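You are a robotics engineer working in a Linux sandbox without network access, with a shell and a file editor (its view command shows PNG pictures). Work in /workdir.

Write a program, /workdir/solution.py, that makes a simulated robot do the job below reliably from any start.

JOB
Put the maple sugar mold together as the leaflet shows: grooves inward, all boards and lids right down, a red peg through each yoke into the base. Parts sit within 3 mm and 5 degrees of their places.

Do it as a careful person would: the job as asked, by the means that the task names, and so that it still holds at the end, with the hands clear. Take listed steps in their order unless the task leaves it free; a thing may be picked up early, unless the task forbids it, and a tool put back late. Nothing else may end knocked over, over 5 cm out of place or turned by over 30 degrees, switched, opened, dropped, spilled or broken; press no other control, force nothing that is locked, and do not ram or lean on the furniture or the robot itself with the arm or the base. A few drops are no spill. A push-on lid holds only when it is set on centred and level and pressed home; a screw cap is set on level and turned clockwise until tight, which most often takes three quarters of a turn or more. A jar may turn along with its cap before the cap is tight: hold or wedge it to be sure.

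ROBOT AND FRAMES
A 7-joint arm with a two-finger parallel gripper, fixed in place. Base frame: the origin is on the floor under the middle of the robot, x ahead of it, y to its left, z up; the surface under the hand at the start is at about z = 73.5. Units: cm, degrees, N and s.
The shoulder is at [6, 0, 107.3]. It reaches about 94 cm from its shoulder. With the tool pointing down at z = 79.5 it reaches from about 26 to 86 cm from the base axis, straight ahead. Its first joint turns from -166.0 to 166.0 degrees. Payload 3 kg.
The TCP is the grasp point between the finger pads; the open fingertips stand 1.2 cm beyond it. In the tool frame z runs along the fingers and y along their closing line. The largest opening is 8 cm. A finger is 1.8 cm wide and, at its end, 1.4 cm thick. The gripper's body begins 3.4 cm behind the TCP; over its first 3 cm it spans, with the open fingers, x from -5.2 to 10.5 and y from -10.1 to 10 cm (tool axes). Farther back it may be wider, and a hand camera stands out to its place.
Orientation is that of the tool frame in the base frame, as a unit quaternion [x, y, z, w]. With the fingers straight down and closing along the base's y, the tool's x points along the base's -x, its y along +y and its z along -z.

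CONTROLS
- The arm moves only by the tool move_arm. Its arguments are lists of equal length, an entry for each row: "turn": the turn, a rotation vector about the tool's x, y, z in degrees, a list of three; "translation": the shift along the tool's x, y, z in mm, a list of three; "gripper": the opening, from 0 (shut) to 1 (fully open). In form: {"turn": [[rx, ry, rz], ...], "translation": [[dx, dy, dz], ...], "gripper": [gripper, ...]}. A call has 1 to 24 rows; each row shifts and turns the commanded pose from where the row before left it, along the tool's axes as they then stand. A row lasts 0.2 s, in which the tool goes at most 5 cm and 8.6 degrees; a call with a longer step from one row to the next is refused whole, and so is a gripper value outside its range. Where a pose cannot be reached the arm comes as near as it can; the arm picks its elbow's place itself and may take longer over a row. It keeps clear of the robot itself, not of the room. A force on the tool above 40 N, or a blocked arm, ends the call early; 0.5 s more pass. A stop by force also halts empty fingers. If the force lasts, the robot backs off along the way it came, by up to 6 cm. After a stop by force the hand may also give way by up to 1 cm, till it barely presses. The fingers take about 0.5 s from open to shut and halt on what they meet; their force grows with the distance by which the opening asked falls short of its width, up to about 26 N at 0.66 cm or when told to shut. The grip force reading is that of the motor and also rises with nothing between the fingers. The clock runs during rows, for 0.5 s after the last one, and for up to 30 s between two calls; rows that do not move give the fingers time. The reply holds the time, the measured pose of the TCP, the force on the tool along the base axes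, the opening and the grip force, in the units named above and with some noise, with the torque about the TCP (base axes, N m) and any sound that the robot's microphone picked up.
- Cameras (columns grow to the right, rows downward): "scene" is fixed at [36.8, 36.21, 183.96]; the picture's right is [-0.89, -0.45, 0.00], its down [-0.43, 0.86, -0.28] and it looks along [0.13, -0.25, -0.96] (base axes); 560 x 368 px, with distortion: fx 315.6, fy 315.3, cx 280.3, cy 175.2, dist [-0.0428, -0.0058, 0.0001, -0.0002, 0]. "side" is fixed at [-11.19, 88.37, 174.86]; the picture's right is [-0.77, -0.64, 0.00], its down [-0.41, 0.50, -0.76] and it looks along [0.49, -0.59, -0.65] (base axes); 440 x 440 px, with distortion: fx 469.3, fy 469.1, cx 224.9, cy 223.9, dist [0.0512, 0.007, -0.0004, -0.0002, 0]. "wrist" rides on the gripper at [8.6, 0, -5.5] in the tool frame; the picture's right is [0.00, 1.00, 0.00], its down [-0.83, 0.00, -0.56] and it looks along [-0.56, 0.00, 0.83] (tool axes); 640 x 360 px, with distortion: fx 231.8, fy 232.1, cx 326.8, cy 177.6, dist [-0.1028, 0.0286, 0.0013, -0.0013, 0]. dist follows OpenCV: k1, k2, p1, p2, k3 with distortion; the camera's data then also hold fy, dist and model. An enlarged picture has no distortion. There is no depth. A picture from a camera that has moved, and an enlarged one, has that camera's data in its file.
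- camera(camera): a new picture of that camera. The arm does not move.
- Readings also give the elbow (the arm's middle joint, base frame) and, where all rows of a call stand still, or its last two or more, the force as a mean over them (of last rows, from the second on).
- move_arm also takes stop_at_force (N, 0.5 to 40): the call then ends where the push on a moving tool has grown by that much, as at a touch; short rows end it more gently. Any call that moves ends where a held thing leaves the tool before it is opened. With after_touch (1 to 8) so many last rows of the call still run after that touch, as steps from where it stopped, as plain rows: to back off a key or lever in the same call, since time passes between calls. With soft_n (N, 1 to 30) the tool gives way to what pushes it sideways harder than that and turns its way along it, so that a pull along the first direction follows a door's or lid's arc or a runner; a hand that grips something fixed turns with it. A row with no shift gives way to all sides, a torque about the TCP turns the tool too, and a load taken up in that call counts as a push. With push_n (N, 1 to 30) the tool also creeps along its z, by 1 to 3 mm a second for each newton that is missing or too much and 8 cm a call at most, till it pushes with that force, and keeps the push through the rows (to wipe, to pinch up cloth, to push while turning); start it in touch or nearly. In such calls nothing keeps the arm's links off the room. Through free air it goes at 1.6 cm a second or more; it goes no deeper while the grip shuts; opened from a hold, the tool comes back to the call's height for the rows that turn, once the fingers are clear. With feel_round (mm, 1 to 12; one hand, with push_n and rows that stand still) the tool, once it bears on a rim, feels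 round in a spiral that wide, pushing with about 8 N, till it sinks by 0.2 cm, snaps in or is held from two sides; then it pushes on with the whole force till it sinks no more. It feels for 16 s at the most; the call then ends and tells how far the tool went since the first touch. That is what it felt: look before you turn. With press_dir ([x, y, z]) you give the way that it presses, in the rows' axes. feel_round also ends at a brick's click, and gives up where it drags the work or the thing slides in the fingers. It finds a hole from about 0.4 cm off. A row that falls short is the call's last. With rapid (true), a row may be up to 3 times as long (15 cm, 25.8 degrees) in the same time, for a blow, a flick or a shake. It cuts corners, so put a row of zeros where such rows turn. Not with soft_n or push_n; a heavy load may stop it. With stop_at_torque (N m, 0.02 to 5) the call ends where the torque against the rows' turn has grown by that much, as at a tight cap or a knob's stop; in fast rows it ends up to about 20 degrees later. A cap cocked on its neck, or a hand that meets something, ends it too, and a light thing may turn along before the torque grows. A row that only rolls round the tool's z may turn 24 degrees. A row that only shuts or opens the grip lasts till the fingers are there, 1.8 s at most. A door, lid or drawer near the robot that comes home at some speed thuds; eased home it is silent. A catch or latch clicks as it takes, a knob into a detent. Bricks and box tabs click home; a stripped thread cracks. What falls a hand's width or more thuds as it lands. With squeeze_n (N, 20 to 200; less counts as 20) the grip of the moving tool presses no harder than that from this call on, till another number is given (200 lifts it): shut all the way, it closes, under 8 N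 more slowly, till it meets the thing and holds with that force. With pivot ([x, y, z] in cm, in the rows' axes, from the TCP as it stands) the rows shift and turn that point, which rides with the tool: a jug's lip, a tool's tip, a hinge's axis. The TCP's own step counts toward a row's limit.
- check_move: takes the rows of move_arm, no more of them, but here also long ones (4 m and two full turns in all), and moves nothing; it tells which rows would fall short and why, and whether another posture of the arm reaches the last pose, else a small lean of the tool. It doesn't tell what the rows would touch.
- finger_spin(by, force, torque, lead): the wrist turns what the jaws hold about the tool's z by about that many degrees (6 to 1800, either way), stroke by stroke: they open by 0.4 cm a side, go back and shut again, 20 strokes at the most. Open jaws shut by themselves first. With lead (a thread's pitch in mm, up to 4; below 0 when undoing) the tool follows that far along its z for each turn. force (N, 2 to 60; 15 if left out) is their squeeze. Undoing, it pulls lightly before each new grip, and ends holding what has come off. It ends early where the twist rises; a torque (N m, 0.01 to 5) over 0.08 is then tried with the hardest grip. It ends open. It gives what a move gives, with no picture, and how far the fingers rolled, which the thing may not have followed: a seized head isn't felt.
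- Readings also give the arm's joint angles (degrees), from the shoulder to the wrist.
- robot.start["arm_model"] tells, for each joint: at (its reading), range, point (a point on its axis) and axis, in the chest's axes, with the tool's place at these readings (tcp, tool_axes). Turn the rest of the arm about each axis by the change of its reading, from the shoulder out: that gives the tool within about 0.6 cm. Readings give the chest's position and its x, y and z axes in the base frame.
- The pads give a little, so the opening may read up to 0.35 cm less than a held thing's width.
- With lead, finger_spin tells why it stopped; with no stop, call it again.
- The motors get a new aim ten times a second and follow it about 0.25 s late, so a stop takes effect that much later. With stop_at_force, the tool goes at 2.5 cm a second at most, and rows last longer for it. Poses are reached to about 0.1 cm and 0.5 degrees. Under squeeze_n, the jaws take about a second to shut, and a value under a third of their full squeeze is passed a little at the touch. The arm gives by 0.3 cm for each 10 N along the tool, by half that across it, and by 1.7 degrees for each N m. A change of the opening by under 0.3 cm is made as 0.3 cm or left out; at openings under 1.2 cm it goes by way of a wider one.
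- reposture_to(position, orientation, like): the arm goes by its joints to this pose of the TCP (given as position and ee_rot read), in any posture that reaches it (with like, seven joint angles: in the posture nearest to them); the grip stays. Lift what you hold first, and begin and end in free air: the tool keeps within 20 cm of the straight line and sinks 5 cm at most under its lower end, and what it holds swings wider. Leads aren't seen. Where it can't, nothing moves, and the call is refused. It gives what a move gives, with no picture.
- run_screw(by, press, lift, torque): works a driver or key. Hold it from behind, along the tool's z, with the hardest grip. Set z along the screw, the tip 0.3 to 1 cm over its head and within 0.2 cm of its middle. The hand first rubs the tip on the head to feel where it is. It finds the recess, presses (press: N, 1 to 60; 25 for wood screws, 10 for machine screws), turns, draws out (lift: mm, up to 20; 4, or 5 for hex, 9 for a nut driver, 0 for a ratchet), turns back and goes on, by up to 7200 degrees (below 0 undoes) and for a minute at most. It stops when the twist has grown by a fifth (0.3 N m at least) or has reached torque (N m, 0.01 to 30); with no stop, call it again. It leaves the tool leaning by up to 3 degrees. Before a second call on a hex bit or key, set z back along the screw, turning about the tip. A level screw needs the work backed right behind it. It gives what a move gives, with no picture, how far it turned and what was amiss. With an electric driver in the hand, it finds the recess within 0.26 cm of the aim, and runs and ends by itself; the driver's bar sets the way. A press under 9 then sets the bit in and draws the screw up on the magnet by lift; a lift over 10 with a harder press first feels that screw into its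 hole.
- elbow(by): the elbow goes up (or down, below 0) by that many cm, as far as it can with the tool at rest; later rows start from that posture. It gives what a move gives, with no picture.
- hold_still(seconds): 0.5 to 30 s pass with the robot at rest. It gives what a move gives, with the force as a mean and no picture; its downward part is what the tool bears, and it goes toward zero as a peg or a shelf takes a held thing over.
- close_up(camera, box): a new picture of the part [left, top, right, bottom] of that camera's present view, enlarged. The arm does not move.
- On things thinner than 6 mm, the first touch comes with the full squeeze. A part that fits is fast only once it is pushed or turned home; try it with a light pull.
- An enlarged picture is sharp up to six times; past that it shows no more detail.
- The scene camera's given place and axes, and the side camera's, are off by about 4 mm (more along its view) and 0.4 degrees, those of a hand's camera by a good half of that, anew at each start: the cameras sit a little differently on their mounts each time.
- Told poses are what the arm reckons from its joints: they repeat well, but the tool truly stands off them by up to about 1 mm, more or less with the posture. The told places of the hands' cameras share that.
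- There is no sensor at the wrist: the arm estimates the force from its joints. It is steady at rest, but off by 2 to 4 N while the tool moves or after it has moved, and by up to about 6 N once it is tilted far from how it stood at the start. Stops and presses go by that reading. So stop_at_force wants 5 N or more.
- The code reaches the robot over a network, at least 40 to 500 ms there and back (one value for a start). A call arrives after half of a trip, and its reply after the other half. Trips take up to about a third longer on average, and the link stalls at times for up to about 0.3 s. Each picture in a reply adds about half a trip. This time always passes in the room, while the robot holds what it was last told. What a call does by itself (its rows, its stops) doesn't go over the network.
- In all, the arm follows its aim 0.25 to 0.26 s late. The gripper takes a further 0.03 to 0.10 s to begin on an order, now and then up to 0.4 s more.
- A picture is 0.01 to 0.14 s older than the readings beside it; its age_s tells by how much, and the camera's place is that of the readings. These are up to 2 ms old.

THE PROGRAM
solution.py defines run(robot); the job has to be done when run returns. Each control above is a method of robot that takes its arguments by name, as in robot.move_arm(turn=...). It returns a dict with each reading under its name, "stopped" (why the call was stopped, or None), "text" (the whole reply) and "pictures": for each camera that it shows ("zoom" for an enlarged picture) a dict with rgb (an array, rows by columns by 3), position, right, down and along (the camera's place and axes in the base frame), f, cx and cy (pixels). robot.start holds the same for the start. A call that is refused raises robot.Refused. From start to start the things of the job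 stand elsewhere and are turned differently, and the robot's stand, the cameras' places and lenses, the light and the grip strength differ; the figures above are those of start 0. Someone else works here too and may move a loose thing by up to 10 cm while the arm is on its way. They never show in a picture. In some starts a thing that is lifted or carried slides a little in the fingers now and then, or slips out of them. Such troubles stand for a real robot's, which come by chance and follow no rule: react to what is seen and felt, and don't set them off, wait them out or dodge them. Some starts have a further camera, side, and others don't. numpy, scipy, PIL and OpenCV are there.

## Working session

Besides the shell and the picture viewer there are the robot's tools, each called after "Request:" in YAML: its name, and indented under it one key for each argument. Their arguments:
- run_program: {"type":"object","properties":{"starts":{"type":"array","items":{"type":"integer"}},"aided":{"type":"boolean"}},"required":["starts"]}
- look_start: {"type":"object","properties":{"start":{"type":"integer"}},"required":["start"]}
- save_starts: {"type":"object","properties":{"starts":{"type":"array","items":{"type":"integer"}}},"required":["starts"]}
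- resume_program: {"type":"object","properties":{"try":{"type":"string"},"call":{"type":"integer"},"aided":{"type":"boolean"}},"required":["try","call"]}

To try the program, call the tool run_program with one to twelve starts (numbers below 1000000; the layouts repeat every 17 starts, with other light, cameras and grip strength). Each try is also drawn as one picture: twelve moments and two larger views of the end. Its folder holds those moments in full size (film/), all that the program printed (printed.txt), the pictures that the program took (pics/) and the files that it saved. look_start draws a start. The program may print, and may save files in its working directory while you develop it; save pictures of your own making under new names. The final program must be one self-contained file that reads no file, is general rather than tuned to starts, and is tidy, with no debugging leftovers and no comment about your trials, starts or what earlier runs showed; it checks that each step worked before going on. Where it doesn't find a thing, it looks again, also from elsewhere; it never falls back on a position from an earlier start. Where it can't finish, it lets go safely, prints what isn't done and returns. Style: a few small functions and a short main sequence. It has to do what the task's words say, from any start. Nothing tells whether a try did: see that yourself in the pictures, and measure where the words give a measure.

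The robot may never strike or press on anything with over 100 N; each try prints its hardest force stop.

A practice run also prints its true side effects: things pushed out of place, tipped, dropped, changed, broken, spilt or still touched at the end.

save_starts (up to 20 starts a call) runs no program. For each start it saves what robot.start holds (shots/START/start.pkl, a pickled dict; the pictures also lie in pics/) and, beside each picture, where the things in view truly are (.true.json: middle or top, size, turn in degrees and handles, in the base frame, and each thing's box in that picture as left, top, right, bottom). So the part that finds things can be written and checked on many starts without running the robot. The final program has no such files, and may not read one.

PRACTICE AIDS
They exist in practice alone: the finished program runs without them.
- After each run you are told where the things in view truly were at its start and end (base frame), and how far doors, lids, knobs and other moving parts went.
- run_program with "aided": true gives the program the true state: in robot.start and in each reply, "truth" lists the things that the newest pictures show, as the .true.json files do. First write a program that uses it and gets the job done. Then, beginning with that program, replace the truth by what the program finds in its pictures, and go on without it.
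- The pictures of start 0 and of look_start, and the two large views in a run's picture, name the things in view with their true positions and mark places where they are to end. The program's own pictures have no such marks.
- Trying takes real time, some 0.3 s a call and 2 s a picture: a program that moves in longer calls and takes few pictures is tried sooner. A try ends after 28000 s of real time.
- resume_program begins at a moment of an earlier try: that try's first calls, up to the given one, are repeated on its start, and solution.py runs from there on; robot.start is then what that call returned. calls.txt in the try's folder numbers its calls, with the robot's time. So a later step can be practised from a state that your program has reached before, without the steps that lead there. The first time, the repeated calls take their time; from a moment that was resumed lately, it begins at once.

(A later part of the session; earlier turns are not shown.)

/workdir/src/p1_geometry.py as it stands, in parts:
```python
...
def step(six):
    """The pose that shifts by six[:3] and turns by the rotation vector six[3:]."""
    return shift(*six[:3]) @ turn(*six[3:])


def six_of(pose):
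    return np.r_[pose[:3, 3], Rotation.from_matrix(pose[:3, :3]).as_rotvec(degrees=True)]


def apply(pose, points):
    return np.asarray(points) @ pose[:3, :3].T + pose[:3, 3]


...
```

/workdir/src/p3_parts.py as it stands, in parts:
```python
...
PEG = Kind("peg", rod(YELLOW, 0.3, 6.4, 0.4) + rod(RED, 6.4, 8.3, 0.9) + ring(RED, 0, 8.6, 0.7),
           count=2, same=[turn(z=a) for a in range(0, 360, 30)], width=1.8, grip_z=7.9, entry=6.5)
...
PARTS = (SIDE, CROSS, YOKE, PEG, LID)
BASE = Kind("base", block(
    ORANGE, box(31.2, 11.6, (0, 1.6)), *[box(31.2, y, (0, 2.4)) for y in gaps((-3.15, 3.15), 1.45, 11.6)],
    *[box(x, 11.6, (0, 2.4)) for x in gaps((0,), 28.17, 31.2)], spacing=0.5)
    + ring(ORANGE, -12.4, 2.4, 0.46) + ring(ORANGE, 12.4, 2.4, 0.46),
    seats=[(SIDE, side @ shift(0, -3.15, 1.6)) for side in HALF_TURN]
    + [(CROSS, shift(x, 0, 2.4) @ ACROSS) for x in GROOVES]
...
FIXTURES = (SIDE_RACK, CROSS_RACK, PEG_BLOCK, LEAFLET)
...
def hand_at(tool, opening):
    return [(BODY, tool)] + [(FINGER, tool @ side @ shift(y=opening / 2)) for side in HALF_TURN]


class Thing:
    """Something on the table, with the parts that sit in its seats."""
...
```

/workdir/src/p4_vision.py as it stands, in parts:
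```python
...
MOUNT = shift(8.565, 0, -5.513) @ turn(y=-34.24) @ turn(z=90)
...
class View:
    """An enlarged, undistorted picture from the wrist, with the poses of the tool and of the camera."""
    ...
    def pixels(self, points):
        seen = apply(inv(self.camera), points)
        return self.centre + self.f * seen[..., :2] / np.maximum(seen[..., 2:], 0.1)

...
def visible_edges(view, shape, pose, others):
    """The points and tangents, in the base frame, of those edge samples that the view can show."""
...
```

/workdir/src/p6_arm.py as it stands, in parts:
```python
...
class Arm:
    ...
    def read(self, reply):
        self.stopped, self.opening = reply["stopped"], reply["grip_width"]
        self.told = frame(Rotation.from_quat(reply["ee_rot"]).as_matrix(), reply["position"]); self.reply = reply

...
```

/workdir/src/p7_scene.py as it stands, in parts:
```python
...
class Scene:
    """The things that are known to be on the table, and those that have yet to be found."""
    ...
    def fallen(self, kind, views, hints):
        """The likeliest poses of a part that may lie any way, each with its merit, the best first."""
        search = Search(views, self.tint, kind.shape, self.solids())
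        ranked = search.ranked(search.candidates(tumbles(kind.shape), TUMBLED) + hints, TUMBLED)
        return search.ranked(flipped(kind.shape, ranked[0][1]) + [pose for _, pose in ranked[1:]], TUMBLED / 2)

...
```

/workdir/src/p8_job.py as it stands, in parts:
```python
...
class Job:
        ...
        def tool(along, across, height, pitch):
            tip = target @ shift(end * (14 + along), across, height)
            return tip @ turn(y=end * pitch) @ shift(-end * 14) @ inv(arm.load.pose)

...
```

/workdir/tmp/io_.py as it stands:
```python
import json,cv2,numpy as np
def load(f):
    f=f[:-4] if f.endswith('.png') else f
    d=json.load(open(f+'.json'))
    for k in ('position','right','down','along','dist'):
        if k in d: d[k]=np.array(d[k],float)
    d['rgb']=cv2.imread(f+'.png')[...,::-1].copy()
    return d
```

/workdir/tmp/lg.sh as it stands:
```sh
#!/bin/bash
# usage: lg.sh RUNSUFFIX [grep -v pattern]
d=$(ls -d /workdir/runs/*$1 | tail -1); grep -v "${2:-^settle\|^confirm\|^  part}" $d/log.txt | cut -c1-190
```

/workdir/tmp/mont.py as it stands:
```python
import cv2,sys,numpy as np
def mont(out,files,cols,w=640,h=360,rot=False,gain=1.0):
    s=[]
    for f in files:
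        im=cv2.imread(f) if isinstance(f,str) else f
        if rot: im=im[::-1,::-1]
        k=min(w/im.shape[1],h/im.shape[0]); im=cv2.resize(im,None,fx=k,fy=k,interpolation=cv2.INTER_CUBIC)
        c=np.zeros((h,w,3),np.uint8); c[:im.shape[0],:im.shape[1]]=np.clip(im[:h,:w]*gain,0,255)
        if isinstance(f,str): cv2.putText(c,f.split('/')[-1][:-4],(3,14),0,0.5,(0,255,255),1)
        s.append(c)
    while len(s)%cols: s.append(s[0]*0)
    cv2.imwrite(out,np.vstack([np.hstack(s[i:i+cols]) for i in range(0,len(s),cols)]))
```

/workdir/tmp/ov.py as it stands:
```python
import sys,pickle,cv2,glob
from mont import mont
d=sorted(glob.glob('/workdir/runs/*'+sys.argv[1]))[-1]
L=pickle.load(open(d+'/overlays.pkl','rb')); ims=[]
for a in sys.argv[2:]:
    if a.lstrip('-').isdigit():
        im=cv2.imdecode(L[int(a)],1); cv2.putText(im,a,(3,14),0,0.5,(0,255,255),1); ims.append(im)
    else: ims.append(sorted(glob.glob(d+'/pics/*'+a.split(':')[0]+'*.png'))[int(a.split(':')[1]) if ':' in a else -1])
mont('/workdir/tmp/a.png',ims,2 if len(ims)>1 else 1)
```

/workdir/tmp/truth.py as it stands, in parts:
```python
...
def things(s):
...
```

```bash
cd /workdir/tmp; ./lg.sh 014_start4 | grep -v "^sits\|^calib\|^find.* \[\] 0.[5-9]\|^enter\|^gap\|^STOP stopped in row .*force on the tool" | sed -n 4,110p
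```

```text
snap 0 survey
mount [ 0.13 0.04 0.32 0.11 0.09 -0. ]
snap 1 survey
=== pick side board [ 65. 55.31 74.4 -0.06 -0.35 -77.63] grip [ 0. 0. 4.7 12.56 -0. 179.56] 0.00 1.30 3.70 [59.21 6.55 -4.09] 70.80
grip 1.30 22.20 [-1.0, -1.1, 0.9]
=== insert 1 86.50
STOP stopped in row 5: the held thing left the tool [-0.9, 0.9, -0.1] [64.99, 54.87, 90.99] 88.00
TROUBLE the side board fell out of the fingers 88.00
snap 2 survey
=== pick side board [ 64.94 55.24 74.29 -0.1 -0.04 -78.87] grip [ 0. 0. 4.7 12.56 -0. 179.56] 0.00 1.30 3.70 [57.98 6.73 -4.15] 107.00
grip 1.30 21.70 [-0.2, -0.4, 0.7]
=== insert 1 126.00
hold 0.91 99 [-0.14 0.01 0.12 0.02 -0.01 0.04] 1.30 #2
slid [[137.2, -0.5, 1.5], [-135.3, -0.5, 65.8]] [0.8, -1.6, -0.2]
slid [[138.4, -1.5, 3.2], [-140.1, -0.4, 32.2]] [-0.8, 0.5, -0.6]
slid [[139.9, -0.9, 3.1], [-139.8, -1.6, 16.6]] [2.6, 0.9, 2.1]
slid [[141.6, -0.8, 1.3], [-138.4, -1.2, 1.6]] [0.5, 0.7, 0.3]
=== pick side board [ 70.18 56.46 74.28 -0.09 -0.14 102.1 ] grip [-7.8 0. 4.7 0. -0. 0. ] -6.00 1.30 3.70 [65.38 -2.55 -5.59] 149.00
grip 1.30 22.60 [-0.5, 0.0, 0.6]
=== insert 0 162.30
hold 0.76 148 [-0.03 0.01 -0.02 0.12 0.14 0.08] 1.30 #6
slid [[136.0, -1.3, 64.9], [-136.9, -0.9, 2.2]] [-1.4, 0.1, -0.6]
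slid [[139.9, -1.7, 31.2], [-138.5, -1.1, 2.0]] [-1.9, 0.6, -0.6]
slid [[140.1, -1.5, 18.1], [-139.6, -0.8, 3.6]] [0.8, 0.7, 0.7]
slid [[139.2, -0.5, 3.0], [-140.8, -1.0, 2.7]] [1.8, 2.4, 0.0]
=== pick cross board [ 54.56 58.86 74.17 0.03 -0. 173.44] grip [ 0. 0. 3.7 0. -0. 0. ] 0.00 0.80 2.10 [122.96 0.02 0.01] 188.20
grip 0.79 21.70 [-1.0, -0.1, 1.6]
=== insert 6 203.10
hold 0.95 145 [-0.05 0.01 0.02 0.03 0.6 0.05] 0.79 #10
part 1 0.81 433 [ 0.03 -0.03 -0.01 0.15 -0.03 -0. ]
part 0 0.87 180 [-0.04 -0.02 -0.01 -0. 0. 0.2 ]
=== pick cross board [ 54.07 54.77 74.25 0.95 -0.75 173.64] grip [ 0. 0. 3.7 0. -0. 0. ] 0.00 0.80 2.10 [124.96 0.8 0. ] 225.60
grip 0.79 21.80 [-0.4, -0.5, 0.5]
=== insert 5 237.20
hold 0.91 138 [-0.06 0.01 0.03 0.15 0.75 0.06] 0.79 #14
part 1 0.92 383 [ 0.02 -0.04 -0.02 0.18 -0.03 -0.07]
part 0 0.84 234 [-0.04 -0. -0. 0.06 0.01 0.13]
=== pick cross board [ 53.57 50.55 74.28 1.07 -0.26 174.14] grip [ 0. 0. 3.7 0. -0. 0. ] 0.00 0.80 2.10 [127.43 0.65 0.32] 259.80
grip 0.77 21.90 [-1.0, -0.3, 0.0]
=== insert 4 270.90
hold 0.94 139 [-0.03 0.01 0.01 0.05 0.81 0.04] 0.79 #18
part 1 0.92 346 [ 0.01 -0.05 -0.02 0.06 -0.02 -0.11]
part 0 0.94 242 [-0.04 0. 0. 0.1 0.02 0.1 ]
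=== pick cross board [ 53.08 46.41 74.3 0.19 -1.2 173.83] grip [ 0. 0. 3.7 0. -0. 0. ] 0.00 0.80 2.10 [129.28 0.63 -0.5 ] 293.10
grip 0.79 21.80 [-0.2, -0.9, -0.3]
=== insert 3 304.40
hold 0.97 140 [-0.07 0.01 0.08 0.09 0.74 0.06] 0.79 #22
part 1 0.90 308 [ 0. -0.04 -0.01 0.06 0. -0.12]
part 0 0.96 232 [-0.03 -0.01 0.01 -0.02 -0.01 0.08]
=== pick cross board [ 52.61 42.23 74.28 -0.46 0.2 173.25] grip [ 0. 0. 3.7 0. -0. 0. ] 0.00 0.80 3.20 [131.05 -0.31 -0.12] 324.80
grip 0.79 22.00 [-0.9, -0.3, 0.1]
=== insert 2 337.30
STOP stopped in row 1: the held thing left the tool [-0.3, -0.8, -0.9] [52.83, 42.25, 80.51] 337.90
TROUBLE the cross board fell out of the fingers 337.90
snap 3 survey
snap 4 inspect
=== pick cross board [ 52.59 42.37 74.15 1.14 -1.43 173.7 ] grip [ 0. 0. 3.7 0. -0. 0. ] 0.00 0.80 3.20 [131.5 1.2 -0.14] 381.10
grip 0.79 22.50 [-0.5, -0.3, 0.4]
=== insert 2 392.60
hold 0.94 141 [ 0.02 0.01 -0.02 0.08 0.05 -0. ] 0.79 #28
part 1 0.92 285 [ 0. -0.04 -0.01 0.08 -0.01 -0.14]
part 0 0.92 175 [-0. -0.01 -0.01 -0.14 -0.01 0.09]
=== pick yoke [ 47.9 -6.8 73.52 -0.19 0.06 -68.09] grip [ 0. 0. 3.4 0. -0. 180. ] 0.00 1.60 4.00 [121.13 -0.14 0.12] 413.40
grip 1.54 21.90 [-0.5, -0.5, 0.8]
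=== insert 8 426.00
STOP stopped in row 4: the held thing left the tool [0.1, -0.1, 0.3] [47.8, -6.57, 87.63] 427.50
TROUBLE the yoke fell out of the fingers 427.50
find yoke [] 0.32 [ 52.49 -4.57 73.32 -0.05 0.04 -63.53]
snap 5 survey
snap 6 inspect
seek cross board 0.38 [46.22 16.81 79.07] 0.62 [ 46.78 16.4 76.05 -0.15 0.66 -57.63]
snap 7 seek #33 #34 #35
seek yoke 0.81 [51.52 -5.25 74.02] 0.77 [50.17 -5.97 74.45 52.25 91.24 90.51]
snap 8 seek #36 #37 #38
=== pick yoke [50.17 -5.97 74.3 52.24 90.87 90.87] grip [ 0. 0. 2.5 0. 127.28 127.28] 0.00 1.40 3.80 [-53.99 0. -0. ] 519.90
grip 1.39 22.30 [-0.2, 0.9, 0.7]
=== set down [ 63.58 8.72 74.3 64.26 -76.58 -76.58] [70.57 0.24 -0.08]
hold 0.89 164 [-0.01 0.01 -0.08 0.12 0.06 0.03] 1.39 #40
down [-0.06 0.08 0.04 0. 0.25 -0.17] [-1.0, 0.0, 1.2] [-1.5, 36.5, 9.4, 122.2, -13.4, 22.2, -61.6]
=== pick yoke [ 63.58 8.72 74.3 64.26 -76.58 -76.58] grip [ 0. 0. 2.5 0. 127.28 127.28] 0.00 1.40 3.80 [70.57 0. 0. ] 558.50
grip 1.39 21.70 [-0.5, -0.1, 1.5]
=== set down [ 63.58 8.72 74.3 64.26 -76.58 -76.58] [70.5 0.57 -0.2 ]
hold 0.82 164 [-0.06 0.01 -0.08 0.16 0.01 0.07] 1.39 #42
down [ 0.11 0.09 0.01 0.1 -0.29 0.16] [-0.3, 0.3, 1.4] [-2.5, 36.5, 10.2, 122.3, -14.8, 22.1, -60.2]
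=== pick yoke [ 63.58 8.72 74.3 64.26 -76.58 -76.58] grip [ 0. 0.7 2.5 0. 127.28 127.28] 0.00 1.40 3.80 [70.57 0. 0. ] 578.60
grip 1.39 21.70 [-1.1, 0.5, 0.7]
=== set down [ 63.58 8.72 74.3 64.26 -76.58 -76.58] [70.55 -0.12 0.04]
STOP stopped in row 4: the held thing left the tool [-0.5, 0.7, -0.1] [61.03, 9.03, 85.47] 590.30
TROUBLE the yoke fell out of the fingers 590.30
find yoke [] 0.28 [ 61.58 9.17 73.26 -0.01 0.05 -94.24]
snap 9 survey
snap 10 inspect
seek yoke 0.79 [62.89 8.73 74.5 ] 0.68 [ 64.6 8.65 74.41 66.64 -72.02 -72.54]
snap 11 seek #45 #46 #47
=== pick yoke [ 64.6 8.65 74.3 67.23 -72.39 -72.39] grip [ 0. 0.7 2.5 0. 127.28 127.28] 0.00 1.40 3.80 [76.82 0. 0. ] 656.20
grip 1.39 21.70 [-1.6, 0.2, -0.4]
=== set down [ 55.03 -12.23 74.3 37.89 -104.09 -104.09] [52.23 0.04 -0.03]
hold 0.79 165 [-0.02 0.01 0.18 0.02 -0.22 0.07] 1.37 #49
down [-0.03 0.22 0.03 0.07 -0.19 -0.17] [-0.2, 1.0, 1.2] [-21.4, 28.6, 7.0, 137.2, -13.6, 14.5, -41.9]
=== pick yoke [ 55.03 -12.23 74.3 37.89 -104.09 -104.09] grip [ 0. 0. 2.5 0. 127.28 127.28] 0.00 1.40 3.80 [52.27 0. 0. ] 688.80
grip 1.39 21.90 [1.1, 1.4, 0.7]
=== set down [ 55.03 -12.23 74.3 37.89 -104.09 -104.09] [52.27 -0.31 0.24]
hold 0.80 165 [-0.01 0.01 -0.06 0.17 0.06 -0.02] 1.39 #51
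down [ 0. 0.09 -0.02 0.37 -0.14 -0.06] [0.3, 0.7, 0.2] [-20.4, 29.6, 5.9, 136.7, -13.5, 14.2, -41.9]
=== pick yoke [ 55.03 -12.23 74.3 37.89 -104.09 -104.09] grip [ 0. 0.7 2.5 0. 127.28 127.28] 0.00 1.40 3.80 [52.27 0. 0. ] 711.30
grip 1.39 22.10 [-0.4, 0.3, 0.0]
=== set down [ 55.03 -12.23 74.3 37.89 -104.09 -104.09] [52.29 -0. 0. ]
```

```bash
cd /workdir/tmp; ./lg.sh start8 "^settle" | grep -n "#39\|#40\|#41\|#42"; ./lg.sh start8 | tail -42 | grep -v "^sits\|^part\|^STOP stopped in row .: the force" | head -40; python3 ov.py 014_start8 39 40 41 42
```

```text
203:sits 8 0.99 425 [ 0.01 -0.07 -0.1 -0.88 0.39 -0.57] 0.21 #39
204:sits 7 0.96 423 [-0.04 0.17 -0.23 0.42 0.1 0.1 ] 0.31 #39
205:sits 6 0.86 252 [ 0.02 0.02 0.07 -0.63 0.05 -0.12] 0.09 #39
206:sits 5 0.84 266 [ 0.05 0.01 0.13 -0.28 -0.44 -0.19] 0.17 #39
207:sits 4 0.80 356 [ 0.09 0.01 0.24 0.3 -0.18 -0.35] 0.27 #39
208:sits 3 0.90 258 [-0.04 -0.01 0.1 0.08 0.25 -0.53] 0.13 #39
209:sits 2 0.92 254 [ 0.02 -0.11 0.23 0.74 -0.31 -0.61] 0.30 #39
210:sits 1 0.91 530 [ 0. -0.03 -0.06 0.49 0.23 0.06] 0.13 #39
211:sits 0 0.91 518 [-0.02 -0.03 -0.02 0.17 -0.27 -0.05] 0.09 #39
213:confirm peg 0.73 48 [-0.09 0.26 0.01 0. -0.02 0. ] #40
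216:hold 0.87 76 [ 0.09 0. -0.15 0.29 2.93 0. ] 1.77 #41
217:confirm base 0.96 992 [ 0.03 -0.01 -0.04 0.24 -0.07 0.05] #42
enter [[-0.5, 0.6, 64.8], [-0.5, 0.6, 64.8]] [1.2, 2.8, 1.6]
gap 6.48 [[-0.5, 0.6, 64.8], [-0.5, 0.6, 64.8]] [1.2, 2.8, 1.6] [-0.32, 0.12, 0.01]
enter [[0.0, -0.0, 64.9], [0.0, -0.0, 64.9]] [1.8, 0.6, 1.6]
gap 6.49 [[0.0, -0.0, 64.9], [0.0, -0.0, 64.9]] [1.8, 0.6, 1.6] [-0.07, 0.22, 0.15]
TROUBLE the peg does not go in 886.20
STOP stopped in row 16: the held thing left the too [1.4, 0.0, -0.3] [61.45, 27.49, 112.05] 890.80
TROUBLE the peg fell out of the fingers 890.80
snap 10 survey
snap 11 inspect
seek peg 0.47 [ 6.69 107.92 74.65] 0.12 [ 0.6 103.02 73.46 63.56 97.02 114.03]
snap 12 seek #77 #78 #79
seek peg 0.34 [-18.84 83. 73.69] 0.06 [-16.28 86.41 73. 94.1 33.26 -95.88]
snap 13 seek #80 #81 #82
seek peg 0.01 [36.07 37.49 79.45] 0.04 [ 35.84 34.14 73.51 -10.78 -0.33 -15.92]
snap 14 seek #83 #84 #85
=== pick peg [73.12 28.55 73.9 0.88 -1.7 12.62] grip [ 0. 0. 7.9 0. -0. 90. ] 0.00 1.80 4.20 [79.61 0.36 -1.88] 996.40
TROUBLE the peg is not where it was 1005.00
snap 15 survey
snap 16 inspect
seek peg 0.50 [74.39 32.5 78.06] 0.79 [ 74.42 32.78 81.66 3.5 179.93 -0.31]
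snap 17 seek #88 #89 #90
=== pick peg [73.11 28.5 73.93 0.67 -1.95 12.85] grip [ 0. 0. 7.9 0. -0. 90. ] 0.00 1.80 4.20 [79.85 0.08 -2.05] 1064.80
TROUBLE the peg is not where it was 1072.70
```

View /workdir/tmp/a.png

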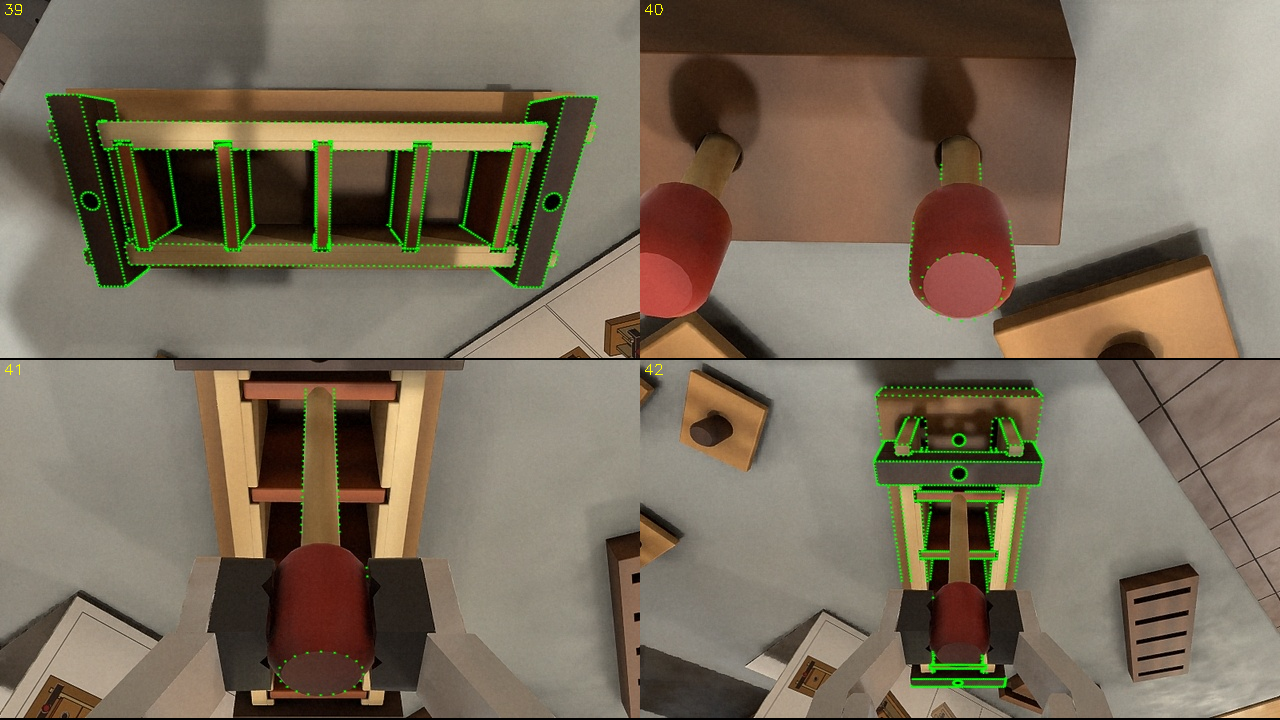

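```bash
cd /workdir/tmp; cat > snap.py <<'E'
import glob,sys,pickle,time,json
exec(''.join(open(f).read() for f in sorted(glob.glob('/workdir/src/p[1-8]*.py')))+open('/workdir/tmp/debug_head.py').read())
from mont import mont
from io_ import load
KINDS={k.name:k for k in (*PARTS,BASE,*FIXTURES)}
def rundir(s): return sorted(glob.glob('/workdir/runs/*'+s))[-1]
def snaps(s): return pickle.load(open(rundir(s)+'/snaps.pkl','rb'))
def mkview(rgb,tool,cam,f,c,opening):
    t=tool@MOUNT
    w=View(dict(rgb=rgb,f=f,cx=c[0],cy=c[1],right=t[:3,0],down=t[:3,1],along=t[:3,2],position=t[:3,3]),inv(tool)@cam)
    w.hand=hand_at(tool,opening); return w
def unpack(sn):
    views=[mkview(cv2.imdecode(v[0],1),*v[1:]) for v in sn['views']]
    sc=Scene(); sc.absent=[]; sc.tint=sn['tint']; sc.views=views
    for name,pose,parts in sn['things']:
        t=Thing(KINDS[name],pose,parts)
        for s,p in parts.items(): t.parts[s].pose=p
        sc.things.append(t)
        if t.kind is BASE: sc.base=t
    return sc,views
def run_mount(d): return MOUNT@step(np.array(open(d+'/log.txt').read().split('mount [')[1].split(']')[0].split(),float))
def draw(view,items,others=(),k=1,gain=1.2):
    im=cv2.resize(np.clip(view.rgb[...,::-1]*float(gain),0,255).astype(np.uint8),None,fx=k,fy=k,interpolation=cv2.INTER_CUBIC)
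    for i,(s,p) in enumerate(items):
        P,_=visible_edges(view,s,p,[x for j,x in enumerate(items) if j!=i]+list(others))
        for u in view.pixels(P): cv2.circle(im,tuple(int(x) for x in ((u+.5)*k-.5)*16),6+4*k,(0,255,0) if i%2==0 else (255,255,0),-1,cv2.LINE_AA,4)
    return im
def crop(im,view,pts,k,w=426,h=540):
    c=((view.pixels(pts).mean(0)+.5)*k).astype(int); im=cv2.copyMakeBorder(im,h,h,w,w,0)
    return im[c[1]+h-h//2:c[1]+h+h//2,c[0]+w-w//2:c[0]+w+w//2]
E
cat > t11.py <<'E'
from snap import *
S=snaps('014_start8'); sc,V=unpack(S[17]); m,p=sc.fallen(PEG,V,[])[0]; print(m,six_of(p))
ims=[]
for v in V: ims.append(crop(draw(v,[(PEG.shape,p)],k=3),v,apply(p,PEG.shape.corners),3))
cv2.imwrite('a.png',np.hstack(ims))
E
python3 t11.py; ls ../runs/014_start8/pics | head -3;  ls ../runs/014_start8/pics | wc -l
```

```text
0.7649749674922912 [ 74.42  32.78  81.96 152.75 -94.98   0.16]
000_scene.json
000_scene.png
000_side.json
268
```

View /workdir/tmp/a.png

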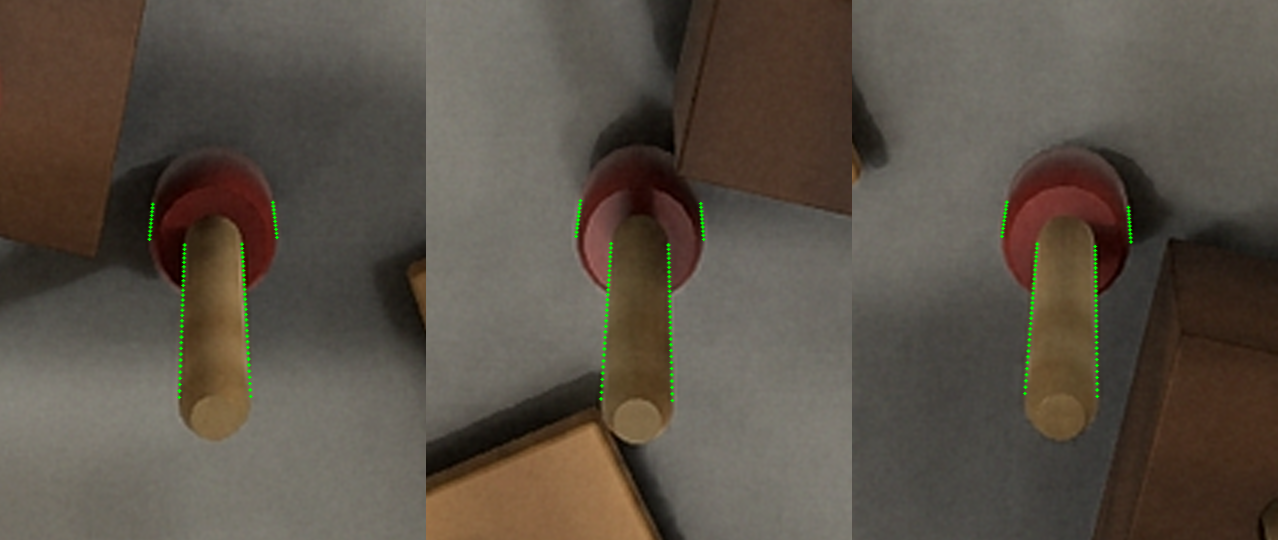

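```bash
cd /workdir && ls && wc -l src/* && cat src/p1_geometry* src/p2_shapes* src/p3_parts*
```

```text
pics
runs
shots
solution.py
src
start0
tmp
   76 src/p1_geometry.py
  123 src/p2_shapes.py
  107 src/p3_parts.py
  147 src/p4_vision.py
  145 src/p5_search.py
  149 src/p6_arm.py
  151 src/p7_scene.py
  459 src/p8_job.py
   20 src/p9_main.py
 1377 total
"""Assemble the maple sugar mold: side boards, cross boards, yokes, pegs, lids.

Parts are located by fitting edge models of them to pictures of the wrist camera.
Lengths are in cm, angles in degrees, and a pose is a 4 x 4 matrix.
"""
import functools
import itertools

import cv2
import numpy as np
from numpy.linalg import inv, norm
from scipy import ndimage
from scipy.linalg import eigvalsh
from scipy.optimize import least_squares
from scipy.spatial.transform import Rotation
from scipy.special import expit

UP = np.array([0.0, 0.0, 1.0])


# ---------------------------------------------------------------- poses

def frame(rotation, place):
    pose = np.eye(4)
    pose[:3, :3], pose[:3, 3] = rotation, place
    return pose


def shift(x=0.0, y=0.0, z=0.0):
    return frame(np.eye(3), (x, y, z))


def raised(pose, height):
    return shift(z=height) @ pose


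def turn(x=0.0, y=0.0, z=0.0):
    return frame(Rotation.from_rotvec((x, y, z), degrees=True).as_matrix(), 0)


def turns(vectors):
    """The poses that turn by each of these rotation vectors."""
    poses = np.tile(np.eye(4), (*vectors.shape[:-1], 1, 1))
    poses[..., :3, :3] = Rotation.from_rotvec(vectors.reshape(-1, 3), degrees=True).as_matrix().reshape(*vectors.shape, 3)
    return poses


def step(six):
    """The pose that shifts by six[:3] and turns by the rotation vector six[3:]."""
    return shift(*six[:3]) @ turn(*six[3:])


def six_of(pose):
    return np.r_[pose[:3, 3], Rotation.from_matrix(pose[:3, :3]).as_rotvec(degrees=True)]


def apply(pose, points):
    return np.asarray(points) @ pose[:3, :3].T + pose[:3, 3]


def unit(vectors):
    return vectors / (norm(vectors, axis=-1, keepdims=True) + 1e-12)


def dot(a, b):
    return np.sum(a * b, axis=-1)


def heading(vector):
    return np.degrees(np.arctan2(vector[1], vector[0]))


def wrap(angle, period=360):
    return (angle + period / 2) % period - period / 2


# ---------------------------------------------------------------- shapes

YELLOW, ORANGE, RUST, BROWN, DARK, RED, PAPER = range(7)


def box(x, y, z):
    """A box from three ranges; a single number stands for a centred width."""
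    return np.array([(-r / 2, r / 2) if np.isscalar(r) else sorted(r) for r in (x, y, z)], float).T


def gaps(middles, width, length):
    """The ranges that are left of a centred length when slots of this width are cut at the middles."""
    ends = [-length / 2, *[m + side * width / 2 for m in middles for side in (-1, 1)], length / 2]
    return list(zip(ends[::2], ends[1::2]))


def box_edges(boxes, bevel, spacing):
    """Samples on the edges of a union of boxes: point, tangent, two face normals, radius."""
    cuts = [np.unique(boxes[:, :, axis].round(4)) for axis in range(3)]
    cells = np.stack(np.meshgrid(*[(c[1:] + c[:-1]) / 2 for c in cuts], indexing="ij"), -1)[..., None, :]
    solid = np.pad(((cells > boxes[:, 0]) & (cells < boxes[:, 1])).all(-1).any(-1), 1)
    for a, b, c in ((0, 1, 2), (1, 2, 0), (2, 0, 1)):
        grid, (tangent, u, v) = solid.transpose(a, b, c), np.eye(3)[[a, b, c]]
        for i, j, k in np.ndindex(len(cuts[a]) - 1, len(cuts[b]), len(cuts[c])):
            four = grid[i + 1, j:j + 2, k:k + 2]
            if four.sum() % 2:
                convex = four.sum() == 1
                su, sv = (1 - 2 * np.argwhere(four == convex)[0]) * (1 if convex else -1)
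                low, high = cuts[a][i:i + 2]
                count = int((high - low) / spacing + 0.6)
                for t in low + (high - low) * (np.arange(count) + 0.5) / max(count, 1):
                    yield t * tangent + cuts[b][j] * u + cuts[c][k] * v, tangent, su * u, sv * v, bevel * convex


class Shape:
    """A solid of boxes and upright rods (x, y, z0, z1, radius), with samples along its edges."""

    def __init__(self, boxes, rods, edges):
        self.boxes, self.rods, self.edges = np.reshape(boxes, (-1, 2, 3)), np.reshape(rods, (-1, 5)), edges
        self.points, self.tangents, self.face_a, self.face_b, self.radii, self.colours = map(np.array, zip(*edges))
        hulls = [*self.boxes, *[box((x - r, x + r), (y - r, y + r), (z0, z1)) for x, y, z0, z1, r in self.rods]]
        self.corners = np.reshape([list(itertools.product(*hull.T)) for hull in hulls], (-1, 3))
        self.middle = (self.points.min(0) + self.points.max(0)) / 2

    def __add__(self, other):
        return Shape(np.r_[self.boxes, other.boxes], np.r_[self.rods, other.rods], self.edges + other.edges)

    def placed(self, pose):
        """This shape after a shift and quarter turns about the vertical."""
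        rods = [(*apply(pose, (x, y, z0)), z1 + pose[2, 3], radius) for x, y, z0, z1, radius in self.rods]
        edges = [(apply(pose, e[0]), *(pose[:3, :3] @ v for v in e[1:4]), *e[4:]) for e in self.edges]
        return Shape(np.sort(apply(pose, self.boxes), axis=1), rods, edges)

    def outline(self, eye):
        """The edge samples as they show from eye, and beside each a point just outside the solid."""
        sight = unit(eye - self.points)
        graze, middle = unit(np.cross(self.tangents, sight)), self.face_a + self.face_b
        graze *= np.where(dot(graze, middle) < 0, -1, 1)[:, None]
        crease = dot(sight, self.face_a) * dot(sight, self.face_b) > 0
        outward = np.where(crease[:, None], unit(middle), graze)
        points = self.points + self.radii[:, None] * (outward - middle)
        return points, points + (0.05 + 0.3 * self.radii * norm(middle, axis=1))[:, None] * outward

    def holds(self, points, margin):
        """Which points lie in the solid or within margin of it."""
        spread = points[:, None]
        inside = ((spread > self.boxes[:, 0] - margin) & (spread < self.boxes[:, 1] + margin)).all(2).any(1)
        for x, y, z0, z1, radius in self.rods:
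            inside |= (norm(points[:, :2] - (x, y), axis=1) < radius + margin) \
                & (abs(points[:, 2] - (z0 + z1) / 2) < (z1 - z0) / 2 + 0.2 + margin)
        return inside

    def hides(self, points, eye):
        """Which points cannot be seen from eye through this solid."""
        ray = eye - points + 1e-9
        ends = (self.boxes[None] - points[:, None, None]) / ray[:, None, None]
        enter, leave = ends.min(2).max(2), ends.max(2).min(2)
        hidden = ((np.maximum(enter, 0) < leave) & (leave < 1)).any(1)
        for x, y, z0, z1, radius in self.rods:
            span = np.clip(np.sort(((z0, z1) - points[:, 2:]) / ray[:, 2:]), 0, 1)
            offset = points[:, :2] - (x, y)
            nearest = np.clip(-dot(offset, ray[:, :2]) / dot(ray[:, :2], ray[:, :2]), *span.T)
            hidden |= (span[:, 0] < span[:, 1]) & (norm(offset + nearest[:, None] * ray[:, :2], axis=1) < radius)
        return hidden


def block(colour, *boxes, bevel=0.0, spacing=0.35):
    return Shape(boxes, [], [(*edge, colour) for edge in box_edges(np.array(boxes), bevel, spacing)])


def rod(colour, z0, z1, radius):
    edges = [(z * UP, side * UP, 0 * UP, 0 * UP, radius, colour) for z in np.arange(z0 + 0.1, z1, 0.2) for side in (1, -1)]
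    return Shape([], [(0, 0, z0, z1, radius)], edges)


def ring(colour, x, z, radius):
    """The rim of a hole or of a rod's end."""
    spokes = [turn(z=angle)[:3, 0] for angle in range(0, 360, 18)]
    return Shape([], [], [((x, 0, z) + radius * out, np.cross(UP, out), UP, out, 0, colour) for out in spokes])


def collides(solids, others, margin):
    """Whether any of the solids comes within margin of one of the others; each is a shape and a pose."""
    for shape, pose in solids:
        mine = apply(pose, shape.corners)
        low, high = mine.min(0) - margin, mine.max(0) + margin
        for other, place in others:
            theirs = apply(place, other.corners)
            if (theirs.max(0) > low).all() and (theirs.min(0) < high).all() and (
                    other.holds(apply(inv(place) @ pose, shape.points), margin).any()
                    or shape.holds(apply(inv(pose) @ place, other.points), margin).any()):
                return True
    return False


def lowest(solids):
    return min(apply(pose, shape.corners)[:, 2].min() for shape, pose in solids)


def apart(shape, a, b):
    """How far a corner of the shape goes at most between two poses."""
    return norm(apply(a, shape.corners) - apply(b, shape.corners), axis=1).max()

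# ---------------------------------------------------------------- the parts

TABLE = 73.5
GROOVES = (-10.4, -5.2, 0.0, 5.2, 10.4)
RACK_SLOTS = (-8.4, -4.2, 0.0, 4.2, 8.4)
STILL, ACROSS, DOWN = np.eye(4), turn(z=90), turn(y=180)
HALF_TURN = [STILL, turn(z=180)]


class Kind:
    """A sort of thing.

    count: how many there are; seats: the kinds and poses of the parts that it holds;
    stance: how it stands; same: turns that leave it as it is;
    width, grip_z: where the fingers take it; entry: how deep it goes into its seat; foot: a corner of its foot.
    """

    def __init__(self, name, shape, count=1, seats=(), stance=STILL, same=HALF_TURN,
                 width=0.0, grip_z=0.0, entry=0.0, foot=(0, 0)):
        self.name, self.shape, self.count, self.seats, self.stance, self.same = name, shape, count, seats, stance, same
        self.width, self.grip_z, self.entry, self.foot = width, grip_z, entry, foot

    @functools.cache
    def filled(self, seats):
        """Its shape with parts in these seats."""
        return sum((self.seats[s][0].shape.placed(self.seats[s][1]) for s in seats), self.shape)


SIDE = Kind("side board", block(
    YELLOW, box(28, (-0.65, 0.25), (0, 4.8)), box(23, (-0.65, 0.25), (0, 5.6)),
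    *[box(x, (-0.65, 0.25), (0, 5.6)) for x in gaps((0,), 26.62, 28)],
    *[box(x, 1.3, (0, 5.6)) for x in gaps(GROOVES, 0.94, 23)]),
    count=2, same=[STILL], width=1.3, grip_z=4.7, entry=0.8, foot=(14, 0))
CROSS = Kind("cross board", block(RUST, box(5.6, 0.8, (0, 4.8)), bevel=0.14, spacing=0.15),
             count=5, width=0.8, grip_z=3.7, entry=4.8, foot=(2.8, 0))
YOKE = Kind("yoke", block(DARK, box(10, 1.6, (1.8, 3.2)), *[box(x, 1.6, (0, 3.2)) for x in gaps((0,), 7.9, 10)],
                          spacing=0.2) + ring(DARK, 0, 3.2, 0.47),
            count=2, width=1.6, grip_z=3.4, entry=2.6, foot=(3.9, 0))
PEG = Kind("peg", rod(YELLOW, 0.3, 6.4, 0.4) + rod(RED, 6.4, 8.3, 0.9) + ring(RED, 0, 8.6, 0.7),
           count=2, same=[turn(z=a) for a in range(0, 360, 30)], width=1.8, grip_z=7.9, entry=6.5)
LID = Kind("lid", block(ORANGE, box(6.2, 5, (0.8, 1.5)), box(4.76, 4.16, (0, 0.8)), bevel=0.12, spacing=0.2)
           + rod(DARK, 1.5, 3.4, 0.9) + ring(DARK, 0, 3.6, 0.7),
           count=4, width=1.8, grip_z=3.0, entry=0.8, foot=(2.4, 2.1))
PARTS = (SIDE, CROSS, YOKE, PEG, LID)

BASE = Kind("base", block(
    ORANGE, box(31.2, 11.6, (0, 1.6)), *[box(31.2, y, (0, 2.4)) for y in gaps((-3.15, 3.15), 1.45, 11.6)],
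    *[box(x, 11.6, (0, 2.4)) for x in gaps((0,), 28.17, 31.2)], spacing=0.5)
    + ring(ORANGE, -12.4, 2.4, 0.46) + ring(ORANGE, 12.4, 2.4, 0.46),
    seats=[(SIDE, side @ shift(0, -3.15, 1.6)) for side in HALF_TURN]
    + [(CROSS, shift(x, 0, 2.4) @ ACROSS) for x in GROOVES]
    + [(YOKE, shift(x, 0, 4.6) @ ACROSS) for x in (-12.4, 12.4)]
    + [(PEG, shift(x, 0, 1.3)) for x in (-12.4, 12.4)]
    + [(LID, shift(x, 0, 6.4) @ ACROSS) for x in (-7.8, -2.6, 2.6, 7.8)])
SIDE_RACK = Kind("side board rack", block(
    BROWN, box(13, 9.6, (0, 0.6)), *[box(13, y, (0, 1.95)) for y in gaps((-2.7, 2.7), 1.45, 9.6)]),
    seats=[(SIDE, side @ shift(0, -2.7, 0.6)) for side in HALF_TURN])
CROSS_RACK = Kind("cross board rack", block(
    BROWN, box(7.4, 21, (0, 0.6)), *[box(7.4, y, (0, 1.8)) for y in gaps(RACK_SLOTS, 0.96, 21)],
    *[box(x, 21, (0, 1.8)) for x in gaps((0,), 5.8, 7.4)]),
    seats=[(CROSS, shift(0, y, 0.6)) for y in RACK_SLOTS])
PEG_BLOCK = Kind("peg block", block(BROWN, box(9.4, 4.3, (0, 4.7)), spacing=0.25),
                 seats=[(PEG, shift(x, 0, 0.6)) for x in (-2.45, 2.45)])
LEAFLET = Kind("leaflet", block(PAPER, box((-0.2, 0), 42, (0, 30)), spacing=0.7), stance=shift(z=0.55) @ turn(y=30))
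FIXTURES = (SIDE_RACK, CROSS_RACK, PEG_BLOCK, LEAFLET)

BODY = block(DARK, box(6.4, 20.2, (-10.5, -3.5)), box((-5.2, 0), 5, (-10.5, -4)), box((6, 10.5), 6, (-10.5, -4.3)),
             box(10, 10, (-28, -9)), spacing=1)
FINGER = block(DARK, box(1.9, (0.06, 1.5), (-1.0, 1.15)), box(2.2, (0.6, 2.2), (-2.2, -0.7)), box(2.4, (1, 2.9), (-3.6, -2)))


def hand_at(tool, opening):
    return [(BODY, tool)] + [(FINGER, tool @ side @ shift(y=opening / 2)) for side in HALF_TURN]


class Thing:
    """Something on the table, with the parts that sit in its seats."""

    def __init__(self, kind, pose, seats=()):
        self.kind, self.pose = kind, pose
        self.parts = {seat: Thing(kind.seats[seat][0], pose @ kind.seats[seat][1]) for seat in seats}

    @property
    def whole(self):
        return self.kind.filled(tuple(sorted(self.parts)))

    @property
    def middle(self):
        return apply(self.pose, self.kind.shape.middle)

    @property
    def corners(self):
        return apply(self.pose, self.kind.shape.corners)

    @property
    def upright(self):
        return self.pose[2, 2] > 0.99

    def members(self):
        return [self, *self.parts.values()]

    def move_to(self, pose):
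        motion = pose @ inv(self.pose)
        for member in self.members():
            member.pose = motion @ member.pose
```

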